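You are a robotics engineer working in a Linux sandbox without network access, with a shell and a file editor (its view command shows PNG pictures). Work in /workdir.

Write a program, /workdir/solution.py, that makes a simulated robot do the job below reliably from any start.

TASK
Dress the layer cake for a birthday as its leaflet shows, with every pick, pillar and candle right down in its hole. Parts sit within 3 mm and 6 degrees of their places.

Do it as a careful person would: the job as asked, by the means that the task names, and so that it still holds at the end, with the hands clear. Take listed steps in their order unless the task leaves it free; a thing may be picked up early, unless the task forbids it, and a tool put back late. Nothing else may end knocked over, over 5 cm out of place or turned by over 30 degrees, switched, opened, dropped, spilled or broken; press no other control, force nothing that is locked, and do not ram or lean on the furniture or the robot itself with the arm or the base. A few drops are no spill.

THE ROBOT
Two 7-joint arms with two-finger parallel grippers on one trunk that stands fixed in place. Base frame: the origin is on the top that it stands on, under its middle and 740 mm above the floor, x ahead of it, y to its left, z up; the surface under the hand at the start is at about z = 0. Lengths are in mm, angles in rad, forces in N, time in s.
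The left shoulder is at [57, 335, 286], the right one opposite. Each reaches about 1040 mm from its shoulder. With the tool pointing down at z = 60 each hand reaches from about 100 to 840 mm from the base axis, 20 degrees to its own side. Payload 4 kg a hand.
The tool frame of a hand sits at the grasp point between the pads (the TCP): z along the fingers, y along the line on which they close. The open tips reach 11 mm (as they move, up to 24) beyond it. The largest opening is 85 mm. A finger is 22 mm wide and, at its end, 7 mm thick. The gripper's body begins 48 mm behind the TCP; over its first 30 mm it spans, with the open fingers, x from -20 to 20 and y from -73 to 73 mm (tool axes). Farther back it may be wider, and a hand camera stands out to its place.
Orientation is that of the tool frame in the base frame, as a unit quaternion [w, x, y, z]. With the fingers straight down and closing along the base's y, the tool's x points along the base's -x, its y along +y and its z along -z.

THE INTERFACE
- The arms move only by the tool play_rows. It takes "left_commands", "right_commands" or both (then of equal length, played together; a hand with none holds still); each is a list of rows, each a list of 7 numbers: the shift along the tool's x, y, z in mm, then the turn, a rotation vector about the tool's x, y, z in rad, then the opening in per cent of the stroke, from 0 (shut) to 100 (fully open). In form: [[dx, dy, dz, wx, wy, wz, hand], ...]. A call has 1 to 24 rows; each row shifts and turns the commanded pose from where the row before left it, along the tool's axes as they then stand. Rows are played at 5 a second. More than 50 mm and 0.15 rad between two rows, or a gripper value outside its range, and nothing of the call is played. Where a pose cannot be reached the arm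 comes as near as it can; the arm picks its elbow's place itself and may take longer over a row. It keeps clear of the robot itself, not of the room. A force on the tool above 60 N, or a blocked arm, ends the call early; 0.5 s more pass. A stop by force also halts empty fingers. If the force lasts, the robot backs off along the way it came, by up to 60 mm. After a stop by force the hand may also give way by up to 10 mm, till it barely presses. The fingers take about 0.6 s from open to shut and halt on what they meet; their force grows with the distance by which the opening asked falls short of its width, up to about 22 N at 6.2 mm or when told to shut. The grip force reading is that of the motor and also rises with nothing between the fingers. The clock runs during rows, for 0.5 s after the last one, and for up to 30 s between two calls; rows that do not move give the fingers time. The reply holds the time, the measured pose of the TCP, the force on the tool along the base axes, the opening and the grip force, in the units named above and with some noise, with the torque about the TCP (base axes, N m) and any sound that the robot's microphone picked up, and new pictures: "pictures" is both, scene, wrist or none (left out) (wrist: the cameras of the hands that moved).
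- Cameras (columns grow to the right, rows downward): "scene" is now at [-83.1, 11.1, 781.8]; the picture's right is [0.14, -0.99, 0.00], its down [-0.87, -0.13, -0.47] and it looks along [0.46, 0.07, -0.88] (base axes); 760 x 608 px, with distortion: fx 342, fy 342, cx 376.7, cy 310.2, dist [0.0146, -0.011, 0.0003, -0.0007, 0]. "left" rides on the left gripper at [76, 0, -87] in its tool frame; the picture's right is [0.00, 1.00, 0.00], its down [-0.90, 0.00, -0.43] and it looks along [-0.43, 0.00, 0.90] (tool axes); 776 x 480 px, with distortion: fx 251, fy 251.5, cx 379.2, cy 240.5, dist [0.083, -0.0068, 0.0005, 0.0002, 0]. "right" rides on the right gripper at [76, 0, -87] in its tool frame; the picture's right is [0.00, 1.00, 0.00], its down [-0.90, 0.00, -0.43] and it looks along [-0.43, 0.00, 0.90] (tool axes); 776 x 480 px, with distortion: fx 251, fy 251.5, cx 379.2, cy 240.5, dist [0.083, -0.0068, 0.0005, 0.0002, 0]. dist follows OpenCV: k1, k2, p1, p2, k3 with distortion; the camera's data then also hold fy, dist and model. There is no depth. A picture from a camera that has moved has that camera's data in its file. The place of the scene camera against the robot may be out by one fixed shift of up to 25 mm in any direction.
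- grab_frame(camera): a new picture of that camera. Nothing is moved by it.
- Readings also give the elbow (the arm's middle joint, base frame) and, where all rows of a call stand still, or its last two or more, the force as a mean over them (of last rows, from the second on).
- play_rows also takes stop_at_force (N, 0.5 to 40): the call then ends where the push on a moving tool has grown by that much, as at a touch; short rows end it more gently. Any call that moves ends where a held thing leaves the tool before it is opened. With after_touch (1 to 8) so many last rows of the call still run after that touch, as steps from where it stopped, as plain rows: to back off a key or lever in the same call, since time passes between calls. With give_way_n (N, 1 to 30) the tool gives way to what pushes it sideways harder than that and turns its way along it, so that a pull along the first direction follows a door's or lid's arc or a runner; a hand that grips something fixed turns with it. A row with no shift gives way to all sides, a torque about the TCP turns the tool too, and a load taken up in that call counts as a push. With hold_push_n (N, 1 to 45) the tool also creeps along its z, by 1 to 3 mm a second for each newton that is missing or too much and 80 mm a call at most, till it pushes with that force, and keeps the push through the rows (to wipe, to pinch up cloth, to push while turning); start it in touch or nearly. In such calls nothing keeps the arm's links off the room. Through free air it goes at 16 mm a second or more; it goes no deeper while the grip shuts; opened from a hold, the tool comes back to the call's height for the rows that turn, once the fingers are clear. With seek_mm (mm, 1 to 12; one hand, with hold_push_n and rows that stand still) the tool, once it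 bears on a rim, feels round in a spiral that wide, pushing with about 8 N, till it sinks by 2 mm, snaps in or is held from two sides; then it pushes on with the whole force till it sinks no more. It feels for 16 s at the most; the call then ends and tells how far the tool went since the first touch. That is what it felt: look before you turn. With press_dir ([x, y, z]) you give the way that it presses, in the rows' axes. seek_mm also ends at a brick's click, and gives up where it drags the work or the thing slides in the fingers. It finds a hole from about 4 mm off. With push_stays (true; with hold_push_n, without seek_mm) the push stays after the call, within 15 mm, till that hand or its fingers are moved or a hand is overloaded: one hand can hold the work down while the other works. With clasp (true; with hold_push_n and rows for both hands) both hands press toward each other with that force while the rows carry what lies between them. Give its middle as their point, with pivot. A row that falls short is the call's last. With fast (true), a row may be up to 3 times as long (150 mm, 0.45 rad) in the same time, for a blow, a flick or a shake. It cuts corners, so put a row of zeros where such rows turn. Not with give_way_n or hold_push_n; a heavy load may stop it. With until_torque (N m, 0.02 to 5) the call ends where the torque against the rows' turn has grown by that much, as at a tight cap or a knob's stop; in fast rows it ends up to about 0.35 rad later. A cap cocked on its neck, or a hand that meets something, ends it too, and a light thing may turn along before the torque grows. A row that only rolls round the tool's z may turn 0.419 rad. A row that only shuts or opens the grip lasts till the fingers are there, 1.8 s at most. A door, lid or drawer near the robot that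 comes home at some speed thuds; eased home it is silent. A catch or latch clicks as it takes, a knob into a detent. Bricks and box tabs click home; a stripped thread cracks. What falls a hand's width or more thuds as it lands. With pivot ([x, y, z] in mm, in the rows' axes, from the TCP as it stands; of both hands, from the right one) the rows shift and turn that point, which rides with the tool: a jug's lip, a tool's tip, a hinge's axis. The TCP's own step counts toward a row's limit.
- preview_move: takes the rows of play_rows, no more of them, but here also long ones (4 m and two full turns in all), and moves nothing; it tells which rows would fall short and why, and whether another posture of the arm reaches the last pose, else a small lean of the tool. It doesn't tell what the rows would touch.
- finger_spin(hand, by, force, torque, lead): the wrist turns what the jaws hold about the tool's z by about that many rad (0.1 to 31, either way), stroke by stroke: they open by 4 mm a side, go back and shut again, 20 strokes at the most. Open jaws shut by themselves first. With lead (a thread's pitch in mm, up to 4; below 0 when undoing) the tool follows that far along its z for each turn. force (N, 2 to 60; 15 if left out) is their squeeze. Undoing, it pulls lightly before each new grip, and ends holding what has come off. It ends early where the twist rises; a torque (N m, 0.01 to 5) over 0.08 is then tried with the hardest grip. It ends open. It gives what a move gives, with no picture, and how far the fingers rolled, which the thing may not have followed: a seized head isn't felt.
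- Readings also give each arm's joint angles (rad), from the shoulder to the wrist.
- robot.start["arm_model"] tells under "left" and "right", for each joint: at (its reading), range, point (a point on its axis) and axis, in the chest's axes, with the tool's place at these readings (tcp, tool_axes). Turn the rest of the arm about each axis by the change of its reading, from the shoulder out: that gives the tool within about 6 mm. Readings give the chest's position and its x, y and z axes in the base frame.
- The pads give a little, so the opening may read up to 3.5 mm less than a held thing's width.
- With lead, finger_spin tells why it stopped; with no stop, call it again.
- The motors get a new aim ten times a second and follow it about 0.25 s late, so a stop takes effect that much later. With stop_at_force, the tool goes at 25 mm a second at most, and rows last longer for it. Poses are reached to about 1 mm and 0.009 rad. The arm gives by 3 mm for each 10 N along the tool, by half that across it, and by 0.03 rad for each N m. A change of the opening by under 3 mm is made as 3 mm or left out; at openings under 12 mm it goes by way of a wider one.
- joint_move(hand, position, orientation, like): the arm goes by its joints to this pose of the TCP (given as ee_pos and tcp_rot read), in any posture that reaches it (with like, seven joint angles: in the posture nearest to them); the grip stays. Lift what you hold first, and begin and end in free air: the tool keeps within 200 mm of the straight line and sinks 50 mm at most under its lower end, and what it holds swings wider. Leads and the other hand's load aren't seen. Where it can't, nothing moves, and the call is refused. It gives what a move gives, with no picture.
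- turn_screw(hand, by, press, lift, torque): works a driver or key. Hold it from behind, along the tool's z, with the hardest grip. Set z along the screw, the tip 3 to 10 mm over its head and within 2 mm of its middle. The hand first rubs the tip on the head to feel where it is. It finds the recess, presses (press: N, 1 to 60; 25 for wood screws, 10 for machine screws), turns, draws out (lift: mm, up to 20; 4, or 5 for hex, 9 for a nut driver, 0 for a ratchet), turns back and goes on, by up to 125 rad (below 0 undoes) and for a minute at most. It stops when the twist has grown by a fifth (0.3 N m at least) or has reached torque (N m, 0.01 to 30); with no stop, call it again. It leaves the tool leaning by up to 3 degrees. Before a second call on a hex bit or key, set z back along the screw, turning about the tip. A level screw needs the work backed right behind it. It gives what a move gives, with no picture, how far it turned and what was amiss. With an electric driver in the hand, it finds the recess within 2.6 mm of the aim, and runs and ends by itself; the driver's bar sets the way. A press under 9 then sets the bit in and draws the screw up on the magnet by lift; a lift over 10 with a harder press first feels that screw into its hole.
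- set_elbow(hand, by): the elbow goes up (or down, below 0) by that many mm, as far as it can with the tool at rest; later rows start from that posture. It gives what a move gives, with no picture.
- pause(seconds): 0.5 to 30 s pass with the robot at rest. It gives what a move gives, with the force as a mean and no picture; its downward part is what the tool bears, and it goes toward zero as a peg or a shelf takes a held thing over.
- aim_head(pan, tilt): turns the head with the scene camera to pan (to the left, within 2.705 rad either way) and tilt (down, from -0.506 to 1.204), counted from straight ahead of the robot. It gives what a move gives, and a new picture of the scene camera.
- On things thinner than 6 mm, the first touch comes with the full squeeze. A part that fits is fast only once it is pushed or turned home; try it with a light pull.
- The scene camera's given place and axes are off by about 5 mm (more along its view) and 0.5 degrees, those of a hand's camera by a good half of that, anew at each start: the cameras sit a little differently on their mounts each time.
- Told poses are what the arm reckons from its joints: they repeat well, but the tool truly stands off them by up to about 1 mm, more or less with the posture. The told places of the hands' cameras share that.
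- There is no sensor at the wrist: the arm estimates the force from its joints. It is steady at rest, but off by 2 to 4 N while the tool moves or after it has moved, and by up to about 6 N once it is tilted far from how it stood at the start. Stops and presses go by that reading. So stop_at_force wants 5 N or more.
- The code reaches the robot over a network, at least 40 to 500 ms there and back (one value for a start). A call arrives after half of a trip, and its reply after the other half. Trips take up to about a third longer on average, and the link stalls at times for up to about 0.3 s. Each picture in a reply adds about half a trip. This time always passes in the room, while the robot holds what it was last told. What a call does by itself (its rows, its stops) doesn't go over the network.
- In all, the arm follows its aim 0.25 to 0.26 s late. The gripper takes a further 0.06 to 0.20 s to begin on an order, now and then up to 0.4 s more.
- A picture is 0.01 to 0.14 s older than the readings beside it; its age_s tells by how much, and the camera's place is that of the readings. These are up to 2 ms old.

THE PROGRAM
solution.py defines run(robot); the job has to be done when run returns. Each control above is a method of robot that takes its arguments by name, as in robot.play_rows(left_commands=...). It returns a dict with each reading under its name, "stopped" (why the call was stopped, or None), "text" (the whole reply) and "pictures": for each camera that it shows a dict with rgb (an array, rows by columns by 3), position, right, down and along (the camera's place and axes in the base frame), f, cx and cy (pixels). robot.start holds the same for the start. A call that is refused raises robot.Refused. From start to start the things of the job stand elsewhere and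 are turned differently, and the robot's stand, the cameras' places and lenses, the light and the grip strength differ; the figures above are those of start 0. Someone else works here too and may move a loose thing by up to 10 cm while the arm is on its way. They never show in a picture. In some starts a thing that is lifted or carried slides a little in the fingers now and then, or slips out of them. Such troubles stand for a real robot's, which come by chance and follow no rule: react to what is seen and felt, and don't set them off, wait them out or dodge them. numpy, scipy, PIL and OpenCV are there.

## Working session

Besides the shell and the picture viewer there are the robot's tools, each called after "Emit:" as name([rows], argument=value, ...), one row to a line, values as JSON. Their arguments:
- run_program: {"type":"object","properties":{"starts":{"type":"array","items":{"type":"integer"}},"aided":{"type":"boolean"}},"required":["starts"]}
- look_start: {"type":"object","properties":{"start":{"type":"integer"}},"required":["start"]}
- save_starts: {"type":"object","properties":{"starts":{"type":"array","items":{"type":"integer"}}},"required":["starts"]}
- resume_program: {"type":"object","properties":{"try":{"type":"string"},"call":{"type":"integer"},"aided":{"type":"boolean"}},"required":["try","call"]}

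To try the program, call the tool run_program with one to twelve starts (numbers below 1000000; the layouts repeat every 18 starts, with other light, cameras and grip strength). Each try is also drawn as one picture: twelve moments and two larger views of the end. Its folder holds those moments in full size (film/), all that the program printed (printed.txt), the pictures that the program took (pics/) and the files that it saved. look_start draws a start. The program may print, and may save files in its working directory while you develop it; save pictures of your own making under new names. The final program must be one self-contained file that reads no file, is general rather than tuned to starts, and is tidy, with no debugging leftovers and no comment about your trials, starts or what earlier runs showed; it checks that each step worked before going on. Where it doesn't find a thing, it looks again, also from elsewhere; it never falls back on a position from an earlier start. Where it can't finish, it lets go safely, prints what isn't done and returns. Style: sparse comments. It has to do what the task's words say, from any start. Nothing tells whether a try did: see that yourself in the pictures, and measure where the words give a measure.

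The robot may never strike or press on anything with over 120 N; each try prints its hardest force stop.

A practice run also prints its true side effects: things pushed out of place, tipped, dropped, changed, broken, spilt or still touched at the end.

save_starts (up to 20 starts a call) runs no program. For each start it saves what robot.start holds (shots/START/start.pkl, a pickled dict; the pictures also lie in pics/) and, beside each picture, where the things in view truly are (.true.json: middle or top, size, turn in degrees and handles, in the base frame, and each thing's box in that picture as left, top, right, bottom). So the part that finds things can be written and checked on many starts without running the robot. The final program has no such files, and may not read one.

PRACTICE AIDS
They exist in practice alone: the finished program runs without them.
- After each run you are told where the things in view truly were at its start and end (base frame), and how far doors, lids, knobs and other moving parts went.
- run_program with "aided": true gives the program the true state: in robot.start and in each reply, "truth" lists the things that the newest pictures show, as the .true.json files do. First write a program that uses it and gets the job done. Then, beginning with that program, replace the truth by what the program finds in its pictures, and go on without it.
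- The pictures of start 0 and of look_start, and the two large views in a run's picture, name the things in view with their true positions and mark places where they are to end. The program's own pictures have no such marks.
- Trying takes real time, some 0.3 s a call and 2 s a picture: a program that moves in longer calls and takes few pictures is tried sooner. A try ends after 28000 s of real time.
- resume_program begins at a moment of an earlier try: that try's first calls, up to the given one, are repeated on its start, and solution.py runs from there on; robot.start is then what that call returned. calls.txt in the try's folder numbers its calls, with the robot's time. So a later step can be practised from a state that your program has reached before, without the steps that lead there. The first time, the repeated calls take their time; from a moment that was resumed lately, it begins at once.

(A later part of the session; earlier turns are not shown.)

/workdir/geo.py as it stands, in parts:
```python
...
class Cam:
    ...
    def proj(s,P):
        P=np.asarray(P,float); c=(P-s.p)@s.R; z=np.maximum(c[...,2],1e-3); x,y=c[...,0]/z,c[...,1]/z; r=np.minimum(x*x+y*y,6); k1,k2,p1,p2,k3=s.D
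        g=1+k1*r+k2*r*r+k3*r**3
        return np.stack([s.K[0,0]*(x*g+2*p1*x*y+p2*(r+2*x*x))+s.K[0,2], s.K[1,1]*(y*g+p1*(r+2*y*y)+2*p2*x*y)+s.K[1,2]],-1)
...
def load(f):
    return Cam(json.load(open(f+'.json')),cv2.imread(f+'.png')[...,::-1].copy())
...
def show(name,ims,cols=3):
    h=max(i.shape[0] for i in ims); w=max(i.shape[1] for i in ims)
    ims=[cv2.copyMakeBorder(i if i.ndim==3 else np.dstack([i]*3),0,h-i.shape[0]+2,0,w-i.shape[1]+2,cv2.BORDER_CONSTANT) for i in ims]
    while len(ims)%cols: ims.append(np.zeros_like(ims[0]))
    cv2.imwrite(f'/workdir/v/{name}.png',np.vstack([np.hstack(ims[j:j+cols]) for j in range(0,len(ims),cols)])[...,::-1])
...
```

Emit:
run_program(starts=[0,18,36], aided=true)

```text
start 0: the program ran to its end; ended at 266 s after 244 calls; force stops 0; side effects: none; picture: runs/009_start0/film.png
truly, at the start (base frame, mm): layer cake middle [335.0, 60.0, 39.0], turned -90.0 degrees; cake pillar middle [281.0, 478.0, 11.0], turned -116.0 degrees; cake pillar middle [307.0, 314.0, 50.0], turned -94.0 degrees; cake pillar middle [387.0, 270.0, 11.0], turned 38.0 degrees; honeycomb plate middle [560.0, 385.0, 37.0], turned -119.0 degrees; hexagon cake middle [262.0, -119.0, 18.0], turned -102.0 degrees; candle holder middle [244.0, -297.0, 8.0], turned 180.0 degrees; birthday candle middle [436.0, -116.0, 36.0], turned -100.0 degrees; hexagon cake middle [146.0, -93.0, 18.0], turned -114.0 degrees; candle holder middle [409.0, -283.0, 8.0], turned -93.0 degrees; birthday candle middle [427.0, -166.0, 36.0], turned -100.0 degrees; hexagon cake middle [164.0, -220.0, 18.0], turned 29.0 degrees; candle holder middle [202.0, -346.0, 8.0], turned 116.0 degrees; birthday candle middle [418.0, -215.0, 36.0], turned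 -100.0 degrees; sugar bee middle [175.0, 102.0, 8.0], turned -122.0 degrees; sugar bee middle [248.0, 524.0, 8.0], turned -68.0 degrees
truly, at the end (base frame, mm): layer cake middle [335.0, 60.0, 39.0], turned -90.0 degrees; cake pillar middle [281.0, 478.0, 11.0], turned -116.0 degrees; cake pillar middle [307.0, 314.0, 50.0], turned -94.0 degrees; cake pillar middle [381.0, 61.0, 87.0], turned -51.0 degrees; honeycomb plate middle [560.0, 385.0, 37.0], turned -119.0 degrees; hexagon cake middle [261.0, -118.0, 18.0], turned -102.0 degrees; candle holder middle [261.0, -118.0, 35.0], turned 89.0 degrees; birthday candle middle [436.0, -116.0, 36.0], turned -100.0 degrees; hexagon cake middle [146.0, -93.0, 18.0], turned -114.0 degrees; candle holder middle [409.0, -283.0, 8.0], turned -93.0 degrees; birthday candle middle [427.0, -166.0, 36.0], turned -100.0 degrees; hexagon cake middle [164.0, -220.0, 18.0], turned 29.0 degrees; candle holder middle [202.0, -346.0, 8.0], turned 116.0 degrees; birthday candle middle [418.0, -215.0, 36.0], turned -100.0 degrees; sugar bee middle [335.0, 152.0, 75.0], turned 0.0 degrees; sugar bee middle [335.0, -32.0, 75.0], turned -180.0 degrees
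 F [0.2 0.5 0.2] w 13.1
  pre believed [ 244. -297.    8.] truth [('candle holder', [244.0, -297.0, 8.0], 180.0, 90)]
None
   err left [-0.8  0.9  0.1 -3.2 -7.1 -2.8] F [0.1 0.6 0.4] w 13.1
   err left [-1.   0.5 -0.8 -3.2 -7.1 -2.8] F [0.  0.9 0.4] w 3.8
  closed believed [ 244. -297.    8.] truth [('candle holder', [243.0, -297.0, 8.0], -180.0, 90)]
  lifted believed [ 244.1 -297.7  124.5] truth [('candle holder', [244.0, -298.0, 125.0], -180.0, 90)]
 meet [324.7 -26.1 219.4] [-0.6 -0.7 -0.3] [-0.5  0.7 -0.5] 17.514379262924194
   err left [ 0.2  0.   0.4 -0.5 -2.4 -1.3] F [-1.3  1.8  1.1] w 3.8
   err right [-0.  -0.3 -0.7  0.3  0.9 -0.9] F [-1.9  1.4  1.4] w 33.3
  meet believed [319.1 -49.5 219.9] truth [('candle holder', [320.0, -50.0, 220.0], -15.0, 61)]
   err right [-0.1  0.1  0.6  0.9  0.   1.6] F [-0.6  2.2  1.4] w 33.3
  around believed [319.1 -49.5 219.9] truth [('candle holder', [320.0, -50.0, 220.0], -15.0, 61)]
   err right [-0.   0.   0.4  0.3  0.9 -0.9] F [-0.7  2.2  1.4] w 15.7
   err left [ 0.1  0.1  0.3 -1.5 -2.6  1.2] F [-1.3  1.9  1. ] w 3.8
  both believed [319.1 -49.5 219.8] truth [('candle holder', [320.0, -50.0, 220.0], -15.0, 61)]
   err right [-0.   0.   0.4  0.3  0.9 -0.9] F [-0.7  2.3  1.2] w 15.7
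  taken believed [319.1 -49.5 219.8] truth [('candle holder', [320.0, -50.0, 220.0], -15.0, 61)]
  rolled believed [318.5 -49.6 220.2] truth [('candle holder', [318.0, -51.0, 220.0], -132.0, 61)]
  over believed [ 262.5 -118.9  137.6] truth [('candle holder', [262.0, -118.0, 138.0], 89.0, 0)]
   err right [ 0.2 -0.1 -0.3  0.8 -2.6 -1.8] F [-1.2  0.3 -0.1] w 15.7
  tip believed [ 261.8 -119.    56.8] truth [('candle holder', [261.0, -118.0, 58.0], 89.0, 0)]
  d 16 None   err right [-0.1 -0.1  1.  -1.4  5.6  8.8] F [-1.4 -1.4  0. ] w 15.7
  d 12 None   err right [ 0.1  0.3 -0.2  0.8 -2.6 -1.8] F [-0.4  0.8  0.3] w 15.7
  d 6 None   err right [ 0.2 -0.8 -0.6  0.8 -2.6 -1.8] F [-0.2  0.1  1.1] w 15.7
  d 4 None   err right [ 0.2  0.1 -0.  -0.4  7.3 -1.8] F [-2.3  1.   0.7] w 15.7
  d 1 None   err right [-0.   0.2  0.3  0.8 -2.6 -1.8] F [-1.2  0.3 -0.3] w 15.7
  d 0 None   err right [ 0.1 -0.1  0.5  3.5 -1.9 -1.8] F [-1.   0.3 -1.2] w 15.7
  d -1 None   err right [-0.1 -0.1 -0.6  0.4  4.6  7.1] F [-1.2  1.  -0.1] w 15.7
  in believed [ 261.9 -119.    34.1] truth [('candle holder', [261.0, -118.0, 35.0], 89.0, 0)]
  done believed [ 262.  -118.8   34.2] truth [('candle holder', [261.0, -118.0, 35.0], 89.0, 0)]
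 time 265.5 84.6684992313385

start 18: the program ran to its end; ended at 300 s after 245 calls; force stops 0; side effects: none; picture: runs/009_start18/film.png
truly, at the start (base frame, mm): layer cake middle [335.0, 60.0, 39.0], turned -90.0 degrees; cake pillar middle [281.0, 478.0, 11.0], turned -116.0 degrees; cake pillar middle [307.0, 314.0, 50.0], turned -94.0 degrees; cake pillar middle [387.0, 270.0, 11.0], turned 38.0 degrees; honeycomb plate middle [560.0, 385.0, 37.0], turned -119.0 degrees; hexagon cake middle [262.0, -119.0, 18.0], turned -102.0 degrees; candle holder middle [244.0, -297.0, 8.0], turned 180.0 degrees; birthday candle middle [436.0, -116.0, 36.0], turned -100.0 degrees; hexagon cake middle [146.0, -93.0, 18.0], turned -114.0 degrees; candle holder middle [409.0, -283.0, 8.0], turned -93.0 degrees; birthday candle middle [427.0, -166.0, 36.0], turned -100.0 degrees; hexagon cake middle [164.0, -220.0, 18.0], turned 29.0 degrees; candle holder middle [202.0, -346.0, 8.0], turned 116.0 degrees; birthday candle middle [418.0, -215.0, 36.0], turned -100.0 degrees; sugar bee middle [175.0, 102.0, 8.0], turned -122.0 degrees; sugar bee middle [248.0, 524.0, 8.0], turned -68.0 degrees
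truly, at the end (base frame, mm): layer cake middle [335.0, 60.0, 39.0], turned -90.0 degrees; cake pillar middle [281.0, 478.0, 11.0], turned -116.0 degrees; cake pillar middle [307.0, 314.0, 50.0], turned -94.0 degrees; cake pillar middle [382.0, 61.0, 87.0], turned 36.0 degrees; honeycomb plate middle [560.0, 385.0, 37.0], turned -119.0 degrees; hexagon cake middle [262.0, -119.0, 18.0], turned -102.0 degrees; candle holder middle [143.0, -281.0, 7.0], turned 100.0 degrees; birthday candle middle [436.0, -116.0, 36.0], turned -100.0 degrees; hexagon cake middle [146.0, -93.0, 18.0], turned -114.0 degrees; candle holder middle [409.0, -283.0, 8.0], turned -93.0 degrees; birthday candle middle [427.0, -166.0, 36.0], turned -100.0 degrees; hexagon cake middle [164.0, -220.0, 18.0], turned 29.0 degrees; candle holder middle [202.0, -346.0, 8.0], turned 116.0 degrees; birthday candle middle [418.0, -215.0, 36.0], turned -100.0 degrees; sugar bee middle [335.0, 152.0, 75.0], turned 0.0 degrees; sugar bee middle [335.0, -32.0, 75.0], turned 180.0 degrees
err left [ 0.7 -0.   0.4  2.4 -4.2 -2.8] F [ 1.  -1.  -1.5] w 13.2
  pre believed [ 244. -297.    8.] truth [('candle holder', [202.0, -346.0, 8.0], 116.0, 90)]
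None
   err left [ 0.4  0.1 -0.6  2.4 -4.2 -2.8] F [ 1.3  0.3 -0.9] w 13.2
   err left [ 0.   0.  -0.3  2.4 -4.2  5.7] F [ 0.9  0.6 -1. ] w 0.0
  closed believed [ 244. -297.    8.] truth [('candle holder', [202.0, -346.0, 8.0], 116.0, 90)]
  lifted believed [ 242.9 -297.7  125.3] truth [('candle holder', [202.0, -346.0, 8.0], 116.0, 90)]
 meet [323.5 -25.7 219.1] [-0.6 -0.7 -0.3] [-0.5  0.7 -0.5] 16.1282799243927
   err left [-0.5 -0.  -0.7  5.2 -0.4  1.7] F [ 1.7  0.2 -0.2] w 0.0
   err right [ 0.3 -0.   0.6  1.9 -2.  -0.6] F [ 1.6  0.4 -1.2] w 33.2
  meet believed [319.8 -49.2 220.6] truth [('sugar bee', [335.0, -32.0, 75.0], 180.0, 0)]
   err right [ 0.5  0.2 -0.1  1.1  3.8 -3. ] F [ 1.3 -0.3 -0.5] w 33.2
  around believed [319.8 -49.1 220.6] truth [('sugar bee', [335.0, -32.0, 75.0], 180.0, 0)]
   err right [ 0.5  0.1  0.1  1.1  3.8 -3. ] F [ 1.3 -0.4 -0.1] w 0.0
   err left [-0.5 -0.1 -0.5  5.2 -0.4  1.7] F [ 1.8  0.1 -0.3] w 0.0
  both believed [319.8 -49.2 220.6] truth [('sugar bee', [335.0, -32.0, 75.0], 180.0, 0)]
   err right [ 0.5  0.1  0.1  1.1  3.8 -3. ] F [ 1.2 -0.4 -0.1] w 0.0
  taken believed [319.8 -49.2 220.6] truth [('sugar bee', [335.0, -32.0, 75.0], 180.0, 0)]
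  rolled believed [320.1 -48.3 220.6] truth [('sugar bee', [335.0, -32.0, 75.0], 180.0, 0)]
  over believed [ 262.1 -119.5  138.3] truth [('hexagon cake', [262.0, -119.0, 18.0], -102.0, 0)]
   err right [-0.2  0.5  0.2 -3.1  0.2 -0.6] F [ 2.2  0.9 -1. ] w 0.0
  tip believed [ 262.7 -119.    56.3] truth [('hexagon cake', [262.0, -119.0, 18.0], -102.0, 0)]
  d 16 None   err right [ 0.4 -0.5  0.1  3.4  5.4 -0.5] F [ 1.6  0.7 -0.4] w 0.0
  d 12 None   err right [ 0.8 -0.   0.4  4.5 -3.  -0.5] F [ 1.8  0.6 -0.2] w 0.0
  d 6 None   err right [-0.6  0.  -0.2 -1.9  1.8 -0.6] F [ 1.6 -0.3 -0.5] w 0.0
  d 4 None   err right [-0.3  0.5 -0.7 -1.9  1.8 -0.6] F [ 1.7  0.5 -0.1] w 0.0
  d 1 None   err right [ 0.7 -0.8 -0.4 -1.9  1.8 -1.8] F [ 0.5  0.7 -0.2] w 0.0
  d 0 None   err right [-0.5 -0.4  0.1 -1.9  1.8 -0.6] F [0.2 1.  0. ] w 0.0
  d -1 None   err right [ 1.   0.9  0.1  6.5 -7.  -1.7] F [0.3 0.5 1.3] w 0.0
  in believed [ 262.5 -118.    33.4] truth [('hexagon cake', [262.0, -119.0, 18.0], -102.0, 0)]
  done believed [ 262.3 -118.3   33.3] truth [('hexagon cake', [262.0, -119.0, 18.0], -102.0, 0)]
 time 299.4 72.91328144073486

start 36: the program ran to its end; ended at 278 s after 244 calls; force stops 0; side effects: none; picture: runs/009_start36/film.png
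truly, at the start (base frame, mm): layer cake middle [335.0, 60.0, 39.0], turned -90.0 degrees; cake pillar middle [281.0, 478.0, 11.0], turned -116.0 degrees; cake pillar middle [307.0, 314.0, 50.0], turned -94.0 degrees; cake pillar middle [387.0, 270.0, 11.0], turned 38.0 degrees; honeycomb plate middle [560.0, 385.0, 37.0], turned -119.0 degrees; hexagon cake middle [262.0, -119.0, 18.0], turned -102.0 degrees; candle holder middle [244.0, -297.0, 8.0], turned 180.0 degrees; birthday candle middle [436.0, -116.0, 36.0], turned -100.0 degrees; hexagon cake middle [146.0, -93.0, 18.0], turned -114.0 degrees; candle holder middle [409.0, -283.0, 8.0], turned -93.0 degrees; birthday candle middle [427.0, -166.0, 36.0], turned -100.0 degrees; hexagon cake middle [164.0, -220.0, 18.0], turned 29.0 degrees; candle holder middle [202.0, -346.0, 8.0], turned 116.0 degrees; birthday candle middle [418.0, -215.0, 36.0], turned -100.0 degrees; sugar bee middle [175.0, 102.0, 8.0], turned -122.0 degrees; sugar bee middle [248.0, 524.0, 8.0], turned -68.0 degrees
truly, at the end (base frame, mm): layer cake middle [335.0, 60.0, 39.0], turned -90.0 degrees; cake pillar middle [281.0, 478.0, 11.0], turned -116.0 degrees; cake pillar middle [307.0, 314.0, 50.0], turned -94.0 degrees; cake pillar middle [380.0, 60.0, 87.0], turned -46.0 degrees; honeycomb plate middle [560.0, 385.0, 37.0], turned -119.0 degrees; hexagon cake middle [261.0, -118.0, 18.0], turned -102.0 degrees; candle holder middle [261.0, -118.0, 35.0], turned 117.0 degrees; birthday candle middle [436.0, -116.0, 36.0], turned -100.0 degrees; hexagon cake middle [146.0, -93.0, 18.0], turned -114.0 degrees; candle holder middle [409.0, -283.0, 8.0], turned -93.0 degrees; birthday candle middle [427.0, -166.0, 36.0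], turned -100.0 degrees; hexagon cake middle [164.0, -220.0, 18.0], turned 29.0 degrees; candle holder middle [202.0, -346.0, 8.0], turned 116.0 degrees; birthday candle middle [418.0, -215.0, 36.0], turned -100.0 degrees; sugar bee middle [335.0, 152.0, 75.0], turned 0.0 degrees; sugar bee middle [334.0, -32.0, 75.0], turned -180.0 degrees
0.9  1.7] w 13.2
  pre believed [ 244. -297.    8.] truth [('candle holder', [244.0, -297.0, 8.0], 180.0, 90)]
None
   err left [ 1.6  0.8 -1.1 -0.4  1.4  2.8] F [ 1.5 -0.2  0.6] w 13.2
   err left [ 1.5  0.7 -0.9 -1.8 -0.   2.8] F [ 1.4 -0.4  0.5] w 4.0
  closed believed [ 244. -297.    8.] truth [('candle holder', [243.0, -297.0, 8.0], 180.0, 90)]
  lifted believed [ 244.5 -295.   125.6] truth [('candle holder', [244.0, -295.0, 126.0], -180.0, 90)]
 meet [428.8 -90.3 223.2] [ 0.9 -0.  -0.4] [-0.   1.  -0.1] 17.62221908569336
   err left [-0.6  0.1 -0.1  2.4 -0.9 -4. ] F [-0.3  0.2  1. ] w 4.0
   err right [ 0.9 -0.1  0.5 -6.2  3.1  2.7] F [ 0.5 -0.4  2.5] w 33.2
  meet believed [ 447.  -107.6  217.2] truth [('candle holder', [447.0, -108.0, 218.0], 16.0, 83)]
   err right [ 0.5 -0.3  0.9 -8.2  3.3  2.7] F [1.9 0.  3.1] w 33.2
  around believed [ 447.  -107.6  217.2] truth [('candle holder', [447.0, -108.0, 218.0], 16.0, 83)]
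   err right [ 0.8 -0.3  1.  -6.2  3.1  2.7] F [2.  0.  3.1] w 15.2
   err left [-0.5 -0.1 -0.1  2.4 -0.9 -4. ] F [-0.2  0.2  1.3] w 4.0
  both believed [ 446.9 -107.6  217.2] truth [('candle holder', [447.0, -108.0, 218.0], 16.0, 83)]
   err right [ 0.8 -0.3  1.  -6.2  3.1  2.7] F [1.9 0.2 3.2] w 15.2
  taken believed [ 446.9 -107.6  217.2] truth [('candle holder', [447.0, -108.0, 218.0], 16.0, 83)]
  rolled believed [ 447.  -109.1  217.9] truth [('candle holder', [448.0, -109.0, 218.0], -4.0, 82)]
  over believed [ 261.7 -119.   137.7] truth [('candle holder', [261.0, -118.0, 138.0], 118.0, 0)]
   err right [-0.2 -0.6 -0.4 -8.4  2.1 -5. ] F [ 0.7 -1.5  0.5] w 15.2
  tip believed [ 262.2 -118.7   56.9] truth [('candle holder', [262.0, -118.0, 57.0], 118.0, 0)]
  d 16 None   err right [ 0.1  0.6  0.7  8.  -0.4  3.2] F [0.9 0.8 1.7] w 15.2
  d 12 None   err right [-0.4 -0.4 -0.2 -6.5  1.3  3.2] F [ 0.3 -0.6  1.9] w 15.2
  d 6 None   err right [ 0.5 -0.   0.2  5.3 -1.5  3.2] F [ 0.4 -0.5  2.2] w 15.2
  d 4 None   err right [-0.1  0.2 -0.6 -4.7  0.5 -1.3] F [-0.3 -0.3  0.1] w 15.2
  d 1 None   err right [-0.5 -0.2  0.3  8.  -0.4 -3.1] F [0.  0.6 0.8] w 15.2
  d 0 None   err right [ 0.6  0.2 -0.1 -4.7  0.5 -1.3] F [ 0.3 -0.1  3.7] w 15.2
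  d -1 None   err right [-0.2 -0.4 -0.9 -4.7  0.6 -3.1] F [ 0.  -0.5  2.3] w 15.2
  in believed [ 262.  -118.7   34.4] truth [('candle holder', [261.0, -118.0, 35.0], 117.0, 0)]
  done believed [ 261.8 -118.8   33.7] truth [('candle holder', [261.0, -118.0, 35.0], 117.0, 0)]
 time 277.7 92.6865336894989
```

```bash
cd /workdir; ls -l --time-style=full-iso runs/*/printed.txt | tail -3
```

```text
-rw-r--r-- 1 agent agent 11478 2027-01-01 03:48:36.343138590 +0000 runs/009_start0/printed.txt
-rw-r--r-- 1 agent agent 11439 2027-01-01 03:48:50.166501026 +0000 runs/009_start18/printed.txt
-rw-r--r-- 1 agent agent 11451 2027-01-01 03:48:46.053883721 +0000 runs/009_start36/printed.txt
```

```bash
cd /workdir; for s in 0 36; do grep -v -e hover -e ' pre ' -e around -e '^None' runs/009_start$s/printed.txt | sed 's/candle //; s/sugar //; s/cake pillar/pillar/; s/believed //' | cut -c1-130 | awk -v s=$s '(s==0 && NR<85) || (s==36 && /^  d |done|tip|closed/ && NR<100)'; done
```

```text
bee 294 0.09608721733093262
right
 grip [10.  -0.  18.9  1. ] [-1. -0.  0.] [-0. -0. -1.] 1.4202073660017616 29.45863348302825 2 0.19558405876159668
   err right [ 0.   0.5 -1.1  3.9  0.8 -1.6] F [-1.8  0.3 -0.4] w 12.8
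   err right [ 0.4 -0.2  1.4 -3.  -1.4 -1.1] F [-0.5 -0.3  0.4] w 12.8
   err right [-0.2  0.1  0.7  7.2 -2.2 -1.1] F [-2.2  0.  -0.3] w 12.8
   err right [-0.4 -0.6 -0.2 -3.6 -3.3 -1.1] F [-1.2  0.5 -1.1] w 12.8
   err right [ 0.1  0.1 -0.6 -5.5 -2.7 -1.1] F [-0.5  0.8  1.6] w 3.8
  closed [176.3 101.2   8. ] truth [('bee', [175.0, 102.0, 8.0], -122.0, 90)]
  lifted [176.8 101.1 125. ] truth [('bee', [176.0, 102.0, 125.0], -122.0, 90)]
 meet [430.7  66.2 230. ] [-0.3  1.  -0.1] [ 0.2 -0.  -1. ] 15.11472749710083
   err right [-0.6 -0.5  0.2 -8.5  1.3  3.2] F [-0.3  1.   2.4] w 3.8
   err left [-0.5 -0.3  0.5  6.3 -2.8 -8.8] F [0.2 0.1 0.1] w 33.6
  meet [422.8  85.1 243.9] truth [('bee', [423.0, 85.0, 243.0], 18.0, 10)]
   err left [ 0.1 -0.5 -0.2 -5.8  3.9  4.5] F [-0.1  0.3 -0.8] w 33.6
   err left [ 0.2 -0.4  0.8 -6.1  5.8  4.4] F [ 0.4  0.4 -0.6] w 15.7
   err right [-0.4 -0.5 -0.2 -8.5  1.3  3.2] F [-0.4  1.   2.2] w 3.8
  both [422.8  85.2 243.9] truth [('bee', [423.0, 85.0, 243.0], 18.0, 10)]
   err left [ 0.3 -0.5  0.8 -6.1  5.8  4.4] F [ 0.3  0.3 -0.7] w 15.7
  taken [422.8  85.  243.9] truth [('bee', [423.0, 85.0, 243.0], 18.0, 10)]
  rolled [422.2  86.1 245.5] truth [('bee', [423.0, 86.0, 244.0], 107.0, 11)]
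  over [334.3 150.9 153.9] truth [('bee', [334.0, 151.0, 153.0], 0.0, 0)]
   err left [0.2 0.1 0.1 0.8 3.  4.8] F [0.5 1.1 0.4] w 15.7
  tip [334.7 152.1 106.9] truth [('bee', [334.0, 152.0, 106.0], -1.0, 0)]
  d 24 None   err left [-0.5  0.5 -0.9 -1.2 -6.9 -5.2] F [-0.5 -0.5  0.2] w 15.7
  d 20 None   err left [-0.8 -0.6  0.3 -1.2  3.1 -5.2] F [-0.5  1.2 -0.3] w 15.7
  d 14 None   err left [ 0.1  0.6 -0.2 -1.2  1.1  2.8] F [ 0.9 -0.1  0.7] w 15.7
  d 4 None   err left [ 0.1 -0.6  0.3 -1.2  1.1  2.8] F [ 0.9 -0.1 -0.1] w 15.7
  d 1 None   err left [0.2 0.6 0.3 0.8 1.1 2.8] F [ 0.7 -0.3  0.5] w 15.7
  d 0 None   err left [ 0.3 -0.3 -0.8 -1.2 -6.9 -5.2] F [-0.6  0.6 -0.1] w 15.7
  d -1 None   err left [-0.3 -0.6 -0.1 -1.2  1.1  0.8] F [-1.6 -0.3  2.4] w 15.7
  in [335.3 151.4  76.1] truth [('bee', [335.0, 152.0, 75.0], 0.0, 0)]
  done [335.1 151.7  75. ] truth [('bee', [335.0, 152.0, 75.0], 0.0, 0)]
 time 62.1 73.93093085289001
bee 294 0.09286689758300781
left
 grip [-2.   0.  21.9  1. ] [ 1. -0.  0.] [ 0.1 -0.3 -0.9] 4.4248189215763025 4.031073146595379 2 0.16948199272155762
   err left [-0.2 -1.   0.5 -2.7 -3.9 -5.1] F [0.4 0.2 0.8] w 12.8
   err left [-1.1  0.7  1.4 -3.9  1.2 -0.2] F [-0.7  0.4  0.4] w 12.8
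   err left [ 0.3 -0.2 -0.6  1.9 -5.5 -3. ] F [0.3 1.  1.5] w 12.8
   err left [-0.4  0.   0.6 -1.3 -0.5 -0.1] F [0.3 0.8 1.4] w 12.8
   err left [-0.3  0.   0.5 -1.3 -0.5 -0.1] F [0.2 0.8 1.6] w 3.5
  closed [249.4 524.6   8. ] truth [('bee', [248.0, 524.0, 8.0], -68.0, 90)]
  lifted [245.6 535.5 127.6] truth [('bee', [244.0, 535.0, 128.0], -68.0, 90)]
 meet [361.4  46.7 218.4] [-0.3 -0.7 -0.7] [-0.5  0.7 -0.5] 16.459339141845703
   err left [-0.2  0.7  0.2  0.8 -3.   4.8] F [ 0.3  0.4 -0.6] w 3.5
   err right [-0.3  0.2  1.1  4.9 -4.8 -5.5] F [-0.9  4.2  0.7] w 33.9
  meet [366.   15.9 215.1] truth [('bee', [365.0, 17.0, 214.0], -155.0, 62)]
   err right [ 0.  -0.5  1.1 -2.6  0.6 -6.4] F [-1.   0.7  1.2] w 33.9
   err right [ 0.2  0.   0.8 -3.   2.  -4.4] F [-1.4  0.3  1.9] w 15.7
   err left [-0.3  0.2 -0.1  0.8 -3.   4.8] F [ 0.3  0.4 -1. ] w 3.5
  both [366.   15.9 215.1] truth [('bee', [365.0, 17.0, 214.0], -155.0, 62)]
   err right [ 0.2  0.   0.8 -3.   2.  -4.4] F [-1.5  0.5  2.1] w 15.7
  taken [366.   15.9 215.1] truth [('bee', [365.0, 17.0, 214.0], -155.0, 62)]
  rolled [366.2  14.4 216.6] truth [('bee', [365.0, 15.0, 216.0], 86.0, 62)]
  over [334.5 -31.9 152.9] truth [('bee', [335.0, -32.0, 152.0], 180.0, 0)]
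   err right [ 0.7 -0.1  0.5 -5.   2.   4.4] F [-2.1 -0.2  0.5] w 15.7
  tip [335.7 -32.  106.5] truth [('bee', [336.0, -32.0, 105.0], 180.0, 0)]
  d 24 None   err right [-0.4  0.7  0.2  1.  -2.   4.4] F [-1.7  0.8  0.9] w 15.7
  d 20 None   err right [ 0.2 -0.1 -0.6 -5.   2.  -3.6] F [-0.6  1.4 -0.2] w 15.7
  d 14 None   err right [ 0.2 -0.3 -0.1  5.1  0.  -3.6] F [-1.9  0.1  0.7] w 15.7
  d 4 None   err right [ 0.2 -0.5 -0.3  5.   0.   4.4] F [-0.9  0.5 -0.2] w 15.7
  d 1 None   err right [-0.   0.2 -0.3 -3.   0.   4.4] F [-1.8  1.3  0.6] w 15.7
  d 0 None   err right [-0.   0.2  0.1 -2.9  0.  -3.6] F [-0.1  0.  -0.2] w 15.7
  d -1 None   err right [ 0.1 -0.1 -0.5 -2.9  0.  -3.6] F [-1.   0.3  0.4] w 15.7
  in [335.1 -32.   76.5] truth [('bee', [335.0, -32.0, 75.0], -180.0, 0)]
  done [335.1 -31.5  76.2] truth [('bee', [335.0, -32.0, 75.0], -180.0, 0)]
 time 123.3 74.45067405700684
pillar 1936 0.3148763179779053
right
 grip [-17.    0.   16.5   1. ] [ 1. -0.  0.] [-0. -0. -1.] 1.3085301644717804 13.311067514755813 24 0.7106318473815918
   err right [ 0.8 -1.2  0.6 -0.1 -1.8  1.8] F [-0.8  0.8 -0.8] w 20.8
   err right [-0.3  0.3 -1.5  2.6 -0.9 -0.8] F [-0.7  0.4  2.9] w 20.8
   err right [ 0.  -0.3 -0.3 -0.1 -1.8 -0.8] F [-1.2  1.6 -0.5] w 20.8
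   err right [ 0.3 -0.1  0.4 -0.1 -1.8 -0.8] F [-3.2  1.  -0.9] w 20.8
   err right [ 0.4 -0.1  0.3 -0.1 -1.8 -0.8] F [-3.1  1.2 -0.4] w 12.2
  closed [387. 270.  11.] truth [('pillar', [387.0, 270.0, 11.0], 38.0, 91)]
  lifted [386.6 270.3 127.8] truth [('pillar', [387.0, 270.0, 128.0], 38.0, 92)]
 meet [434.2 -40.5 218.9] [ 0.5 -0.1 -0.9] [-0.3 -0.9 -0. ] 16.287514686584473
   err right [ 0.2 -0.4  0.6  0.8  0.1 -3.5] F [1.4 0.1 0.1] w 11.5
   err left [ 0.5  0.5 -0.2  4.2 -3.6  1.1] F [0.3 2.9 1.2] w 40.0
  meet [449.7 -18.6 204.3] truth [('pillar', [449.0, -18.0, 205.0], 161.0, 92)]
   err left [ 0.3  0.5 -0.7  0.1 -3.6 -6.8] F [-0.6  3.4  1.2] w 40.0
   err left [-0.   0.4 -0.7 -1.6  0.8 -8. ] F [-1.3  2.8  1.2] w 18.2
  closed [176.3 101.2   8. ] truth [('bee', [176.0, 101.0, 8.0], -122.0, 90)]
  tip [335.4 151.7 107.3] truth [('bee', [335.0, 152.0, 107.0], 0.0, 1)]
  d 24 None   err left [-0.   0.5  0.7 -0.6 -2.3  5. ] F [0.3 0.2 2. ] w 15.6
  d 20 None   err left [-0.1  0.4  0.3 -2.6 -2.3 -3. ] F [ 1.  -0.2  0.9] w 15.6
  d 14 None   err left [ 0.2  0.4 -0.6 -2.6 -2.3 -3. ] F [ 0.6 -0.5  1.6] w 15.6
  d 4 None   err left [-0.3 -0.7 -0.1  1.4  1.7  5. ] F [0.6 2.2 0.9] w 15.6
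  d 1 None   err left [ 0.5 -0.5  0.1  1.4  1.8 -3. ] F [0.8 0.9 0.8] w 15.6
  d 0 None   err left [ 0.4 -0.2  0.1  1.4  1.7  5. ] F [0.8 0.3 1.8] w 15.6
  d -1 None   err left [-0.4  0.3 -0.2  1.4  1.8 -3. ] F [-0.3  0.7  0.7] w 15.6
  done [335.3 152.2  76. ] truth [('bee', [335.0, 152.0, 75.0], 0.0, 0)]
  closed [249.4 524.6   8. ] truth [('bee', [248.0, 523.0, 8.0], -68.0, 90)]
  tip [335.  -32.1 107. ] truth [('bee', [334.0, -33.0, 105.0], 180.0, 0)]
  d 24 None   err right [ 0.1  0.5 -0.2 -2.2 -0.6  1.1] F [ 1.7 -2.5  1.5] w 16.0
  d 20 None   err right [ 0.3 -0.3 -0.1 -0.2  1.4 -6.9] F [ 1.7 -0.5  3.1] w 16.0
  d 14 None   err right [ 0.2  0.  -0.4 -0.2  5.4  1.1] F [3.3 0.9 2.9] w 16.0
  d 4 None   err right [ 0.2 -0.6 -0.6 -0.2  1.4  1.1] F [2.5 1.1 3.3] w 16.0
  d 1 None   err right [ 0.2  0.1  0.8  1.8 -2.6  1.1] F [2.7 1.6 2.9] w 16.0
  d 0 None   err right [ 0.2  0.1 -0.2  1.8 -2.6  1.1] F [2.7 1.6 2.9] w 16.0
  d -1 None   err right [ 0.1  0.1 -1.1  1.8 -2.6  1.1] F [2.7 1.8 3. ] w 16.0
  done [333.8 -32.6  75.6] truth [('bee', [334.0, -32.0, 75.0], -180.0, 0)]
  closed [387. 270.  11.] truth [('pillar', [387.0, 269.0, 11.0], 38.0, 91)]
  tip [380.8  60.2 124.2] truth [('pillar', [380.0, 61.0, 125.0], -44.0, 1)]
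  d 33 None   err left [-0.7  0.2 -0.6 -2.3 -5.  -2.6] F [ 0.  -0.2  0.2] w 18.8
  d 29 None   err left [ 0.  -0.8  0.9 -1.8 -3.1 -0.7] F [1.1 0.2 0.8] w 18.8
  d 23 None   err left [ 0.1  0.1 -0.1  4.2  3.6 -0.7] F [0.7 0.2 0.9] w 18.8
  d 4 None   err left [ 0.2  0.4  0.7 -1.8 -3.1  5.7] F [1.7 0.1 1.5] w 18.8
  d 1 None   err left [ 1.1 -0.1 -0.5 -2.3 -5.  -0.7] F [2.6 0.8 1.4] w 18.8
  d 0 None   err left [-0.9 -0.  -0.8  3.6  1.7 -2.6] F [1.3 1.3 1.8] w 18.8
  d -1 None   err left [-0.3  0.2 -1.3 -5.   8.2 -2.6] F [1.7 1.  3.6] w 18.8
```

```bash
cd /workdir; cat > vv.py <<'EOF'
import pickle,numpy as np,cv2
from geo import show
def crop(e,half=60,k=2,P=None):
    from geo import Cam
    c=Cam(e['pic']); P=(e['pose']@[0,0,25,1])[:3] if P is None else P
    u,v=c.proj(P); im=cv2.getRectSubPix(c.rgb,(2*half,2*half),(round(u)+.5,round(v)+.5)); im=cv2.resize(im,None,fx=k,fy=k,interpolation=cv2.INTER_CUBIC)
    cv2.putText(im,e['tag']+' '+e['side'][0],(2,12),0,.45,(255,0,0),1); return im
EOF
python -c "
from vv import *
log=pickle.load(open('runs/009_start36/log.pkl','rb'))
show('a',[crop(e,75,1.4) for e in log if e['tag'] not in('around','closed') and not(e['tag']=='both' and e['side']=='right')],9)"
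```

```text
(no output)
```

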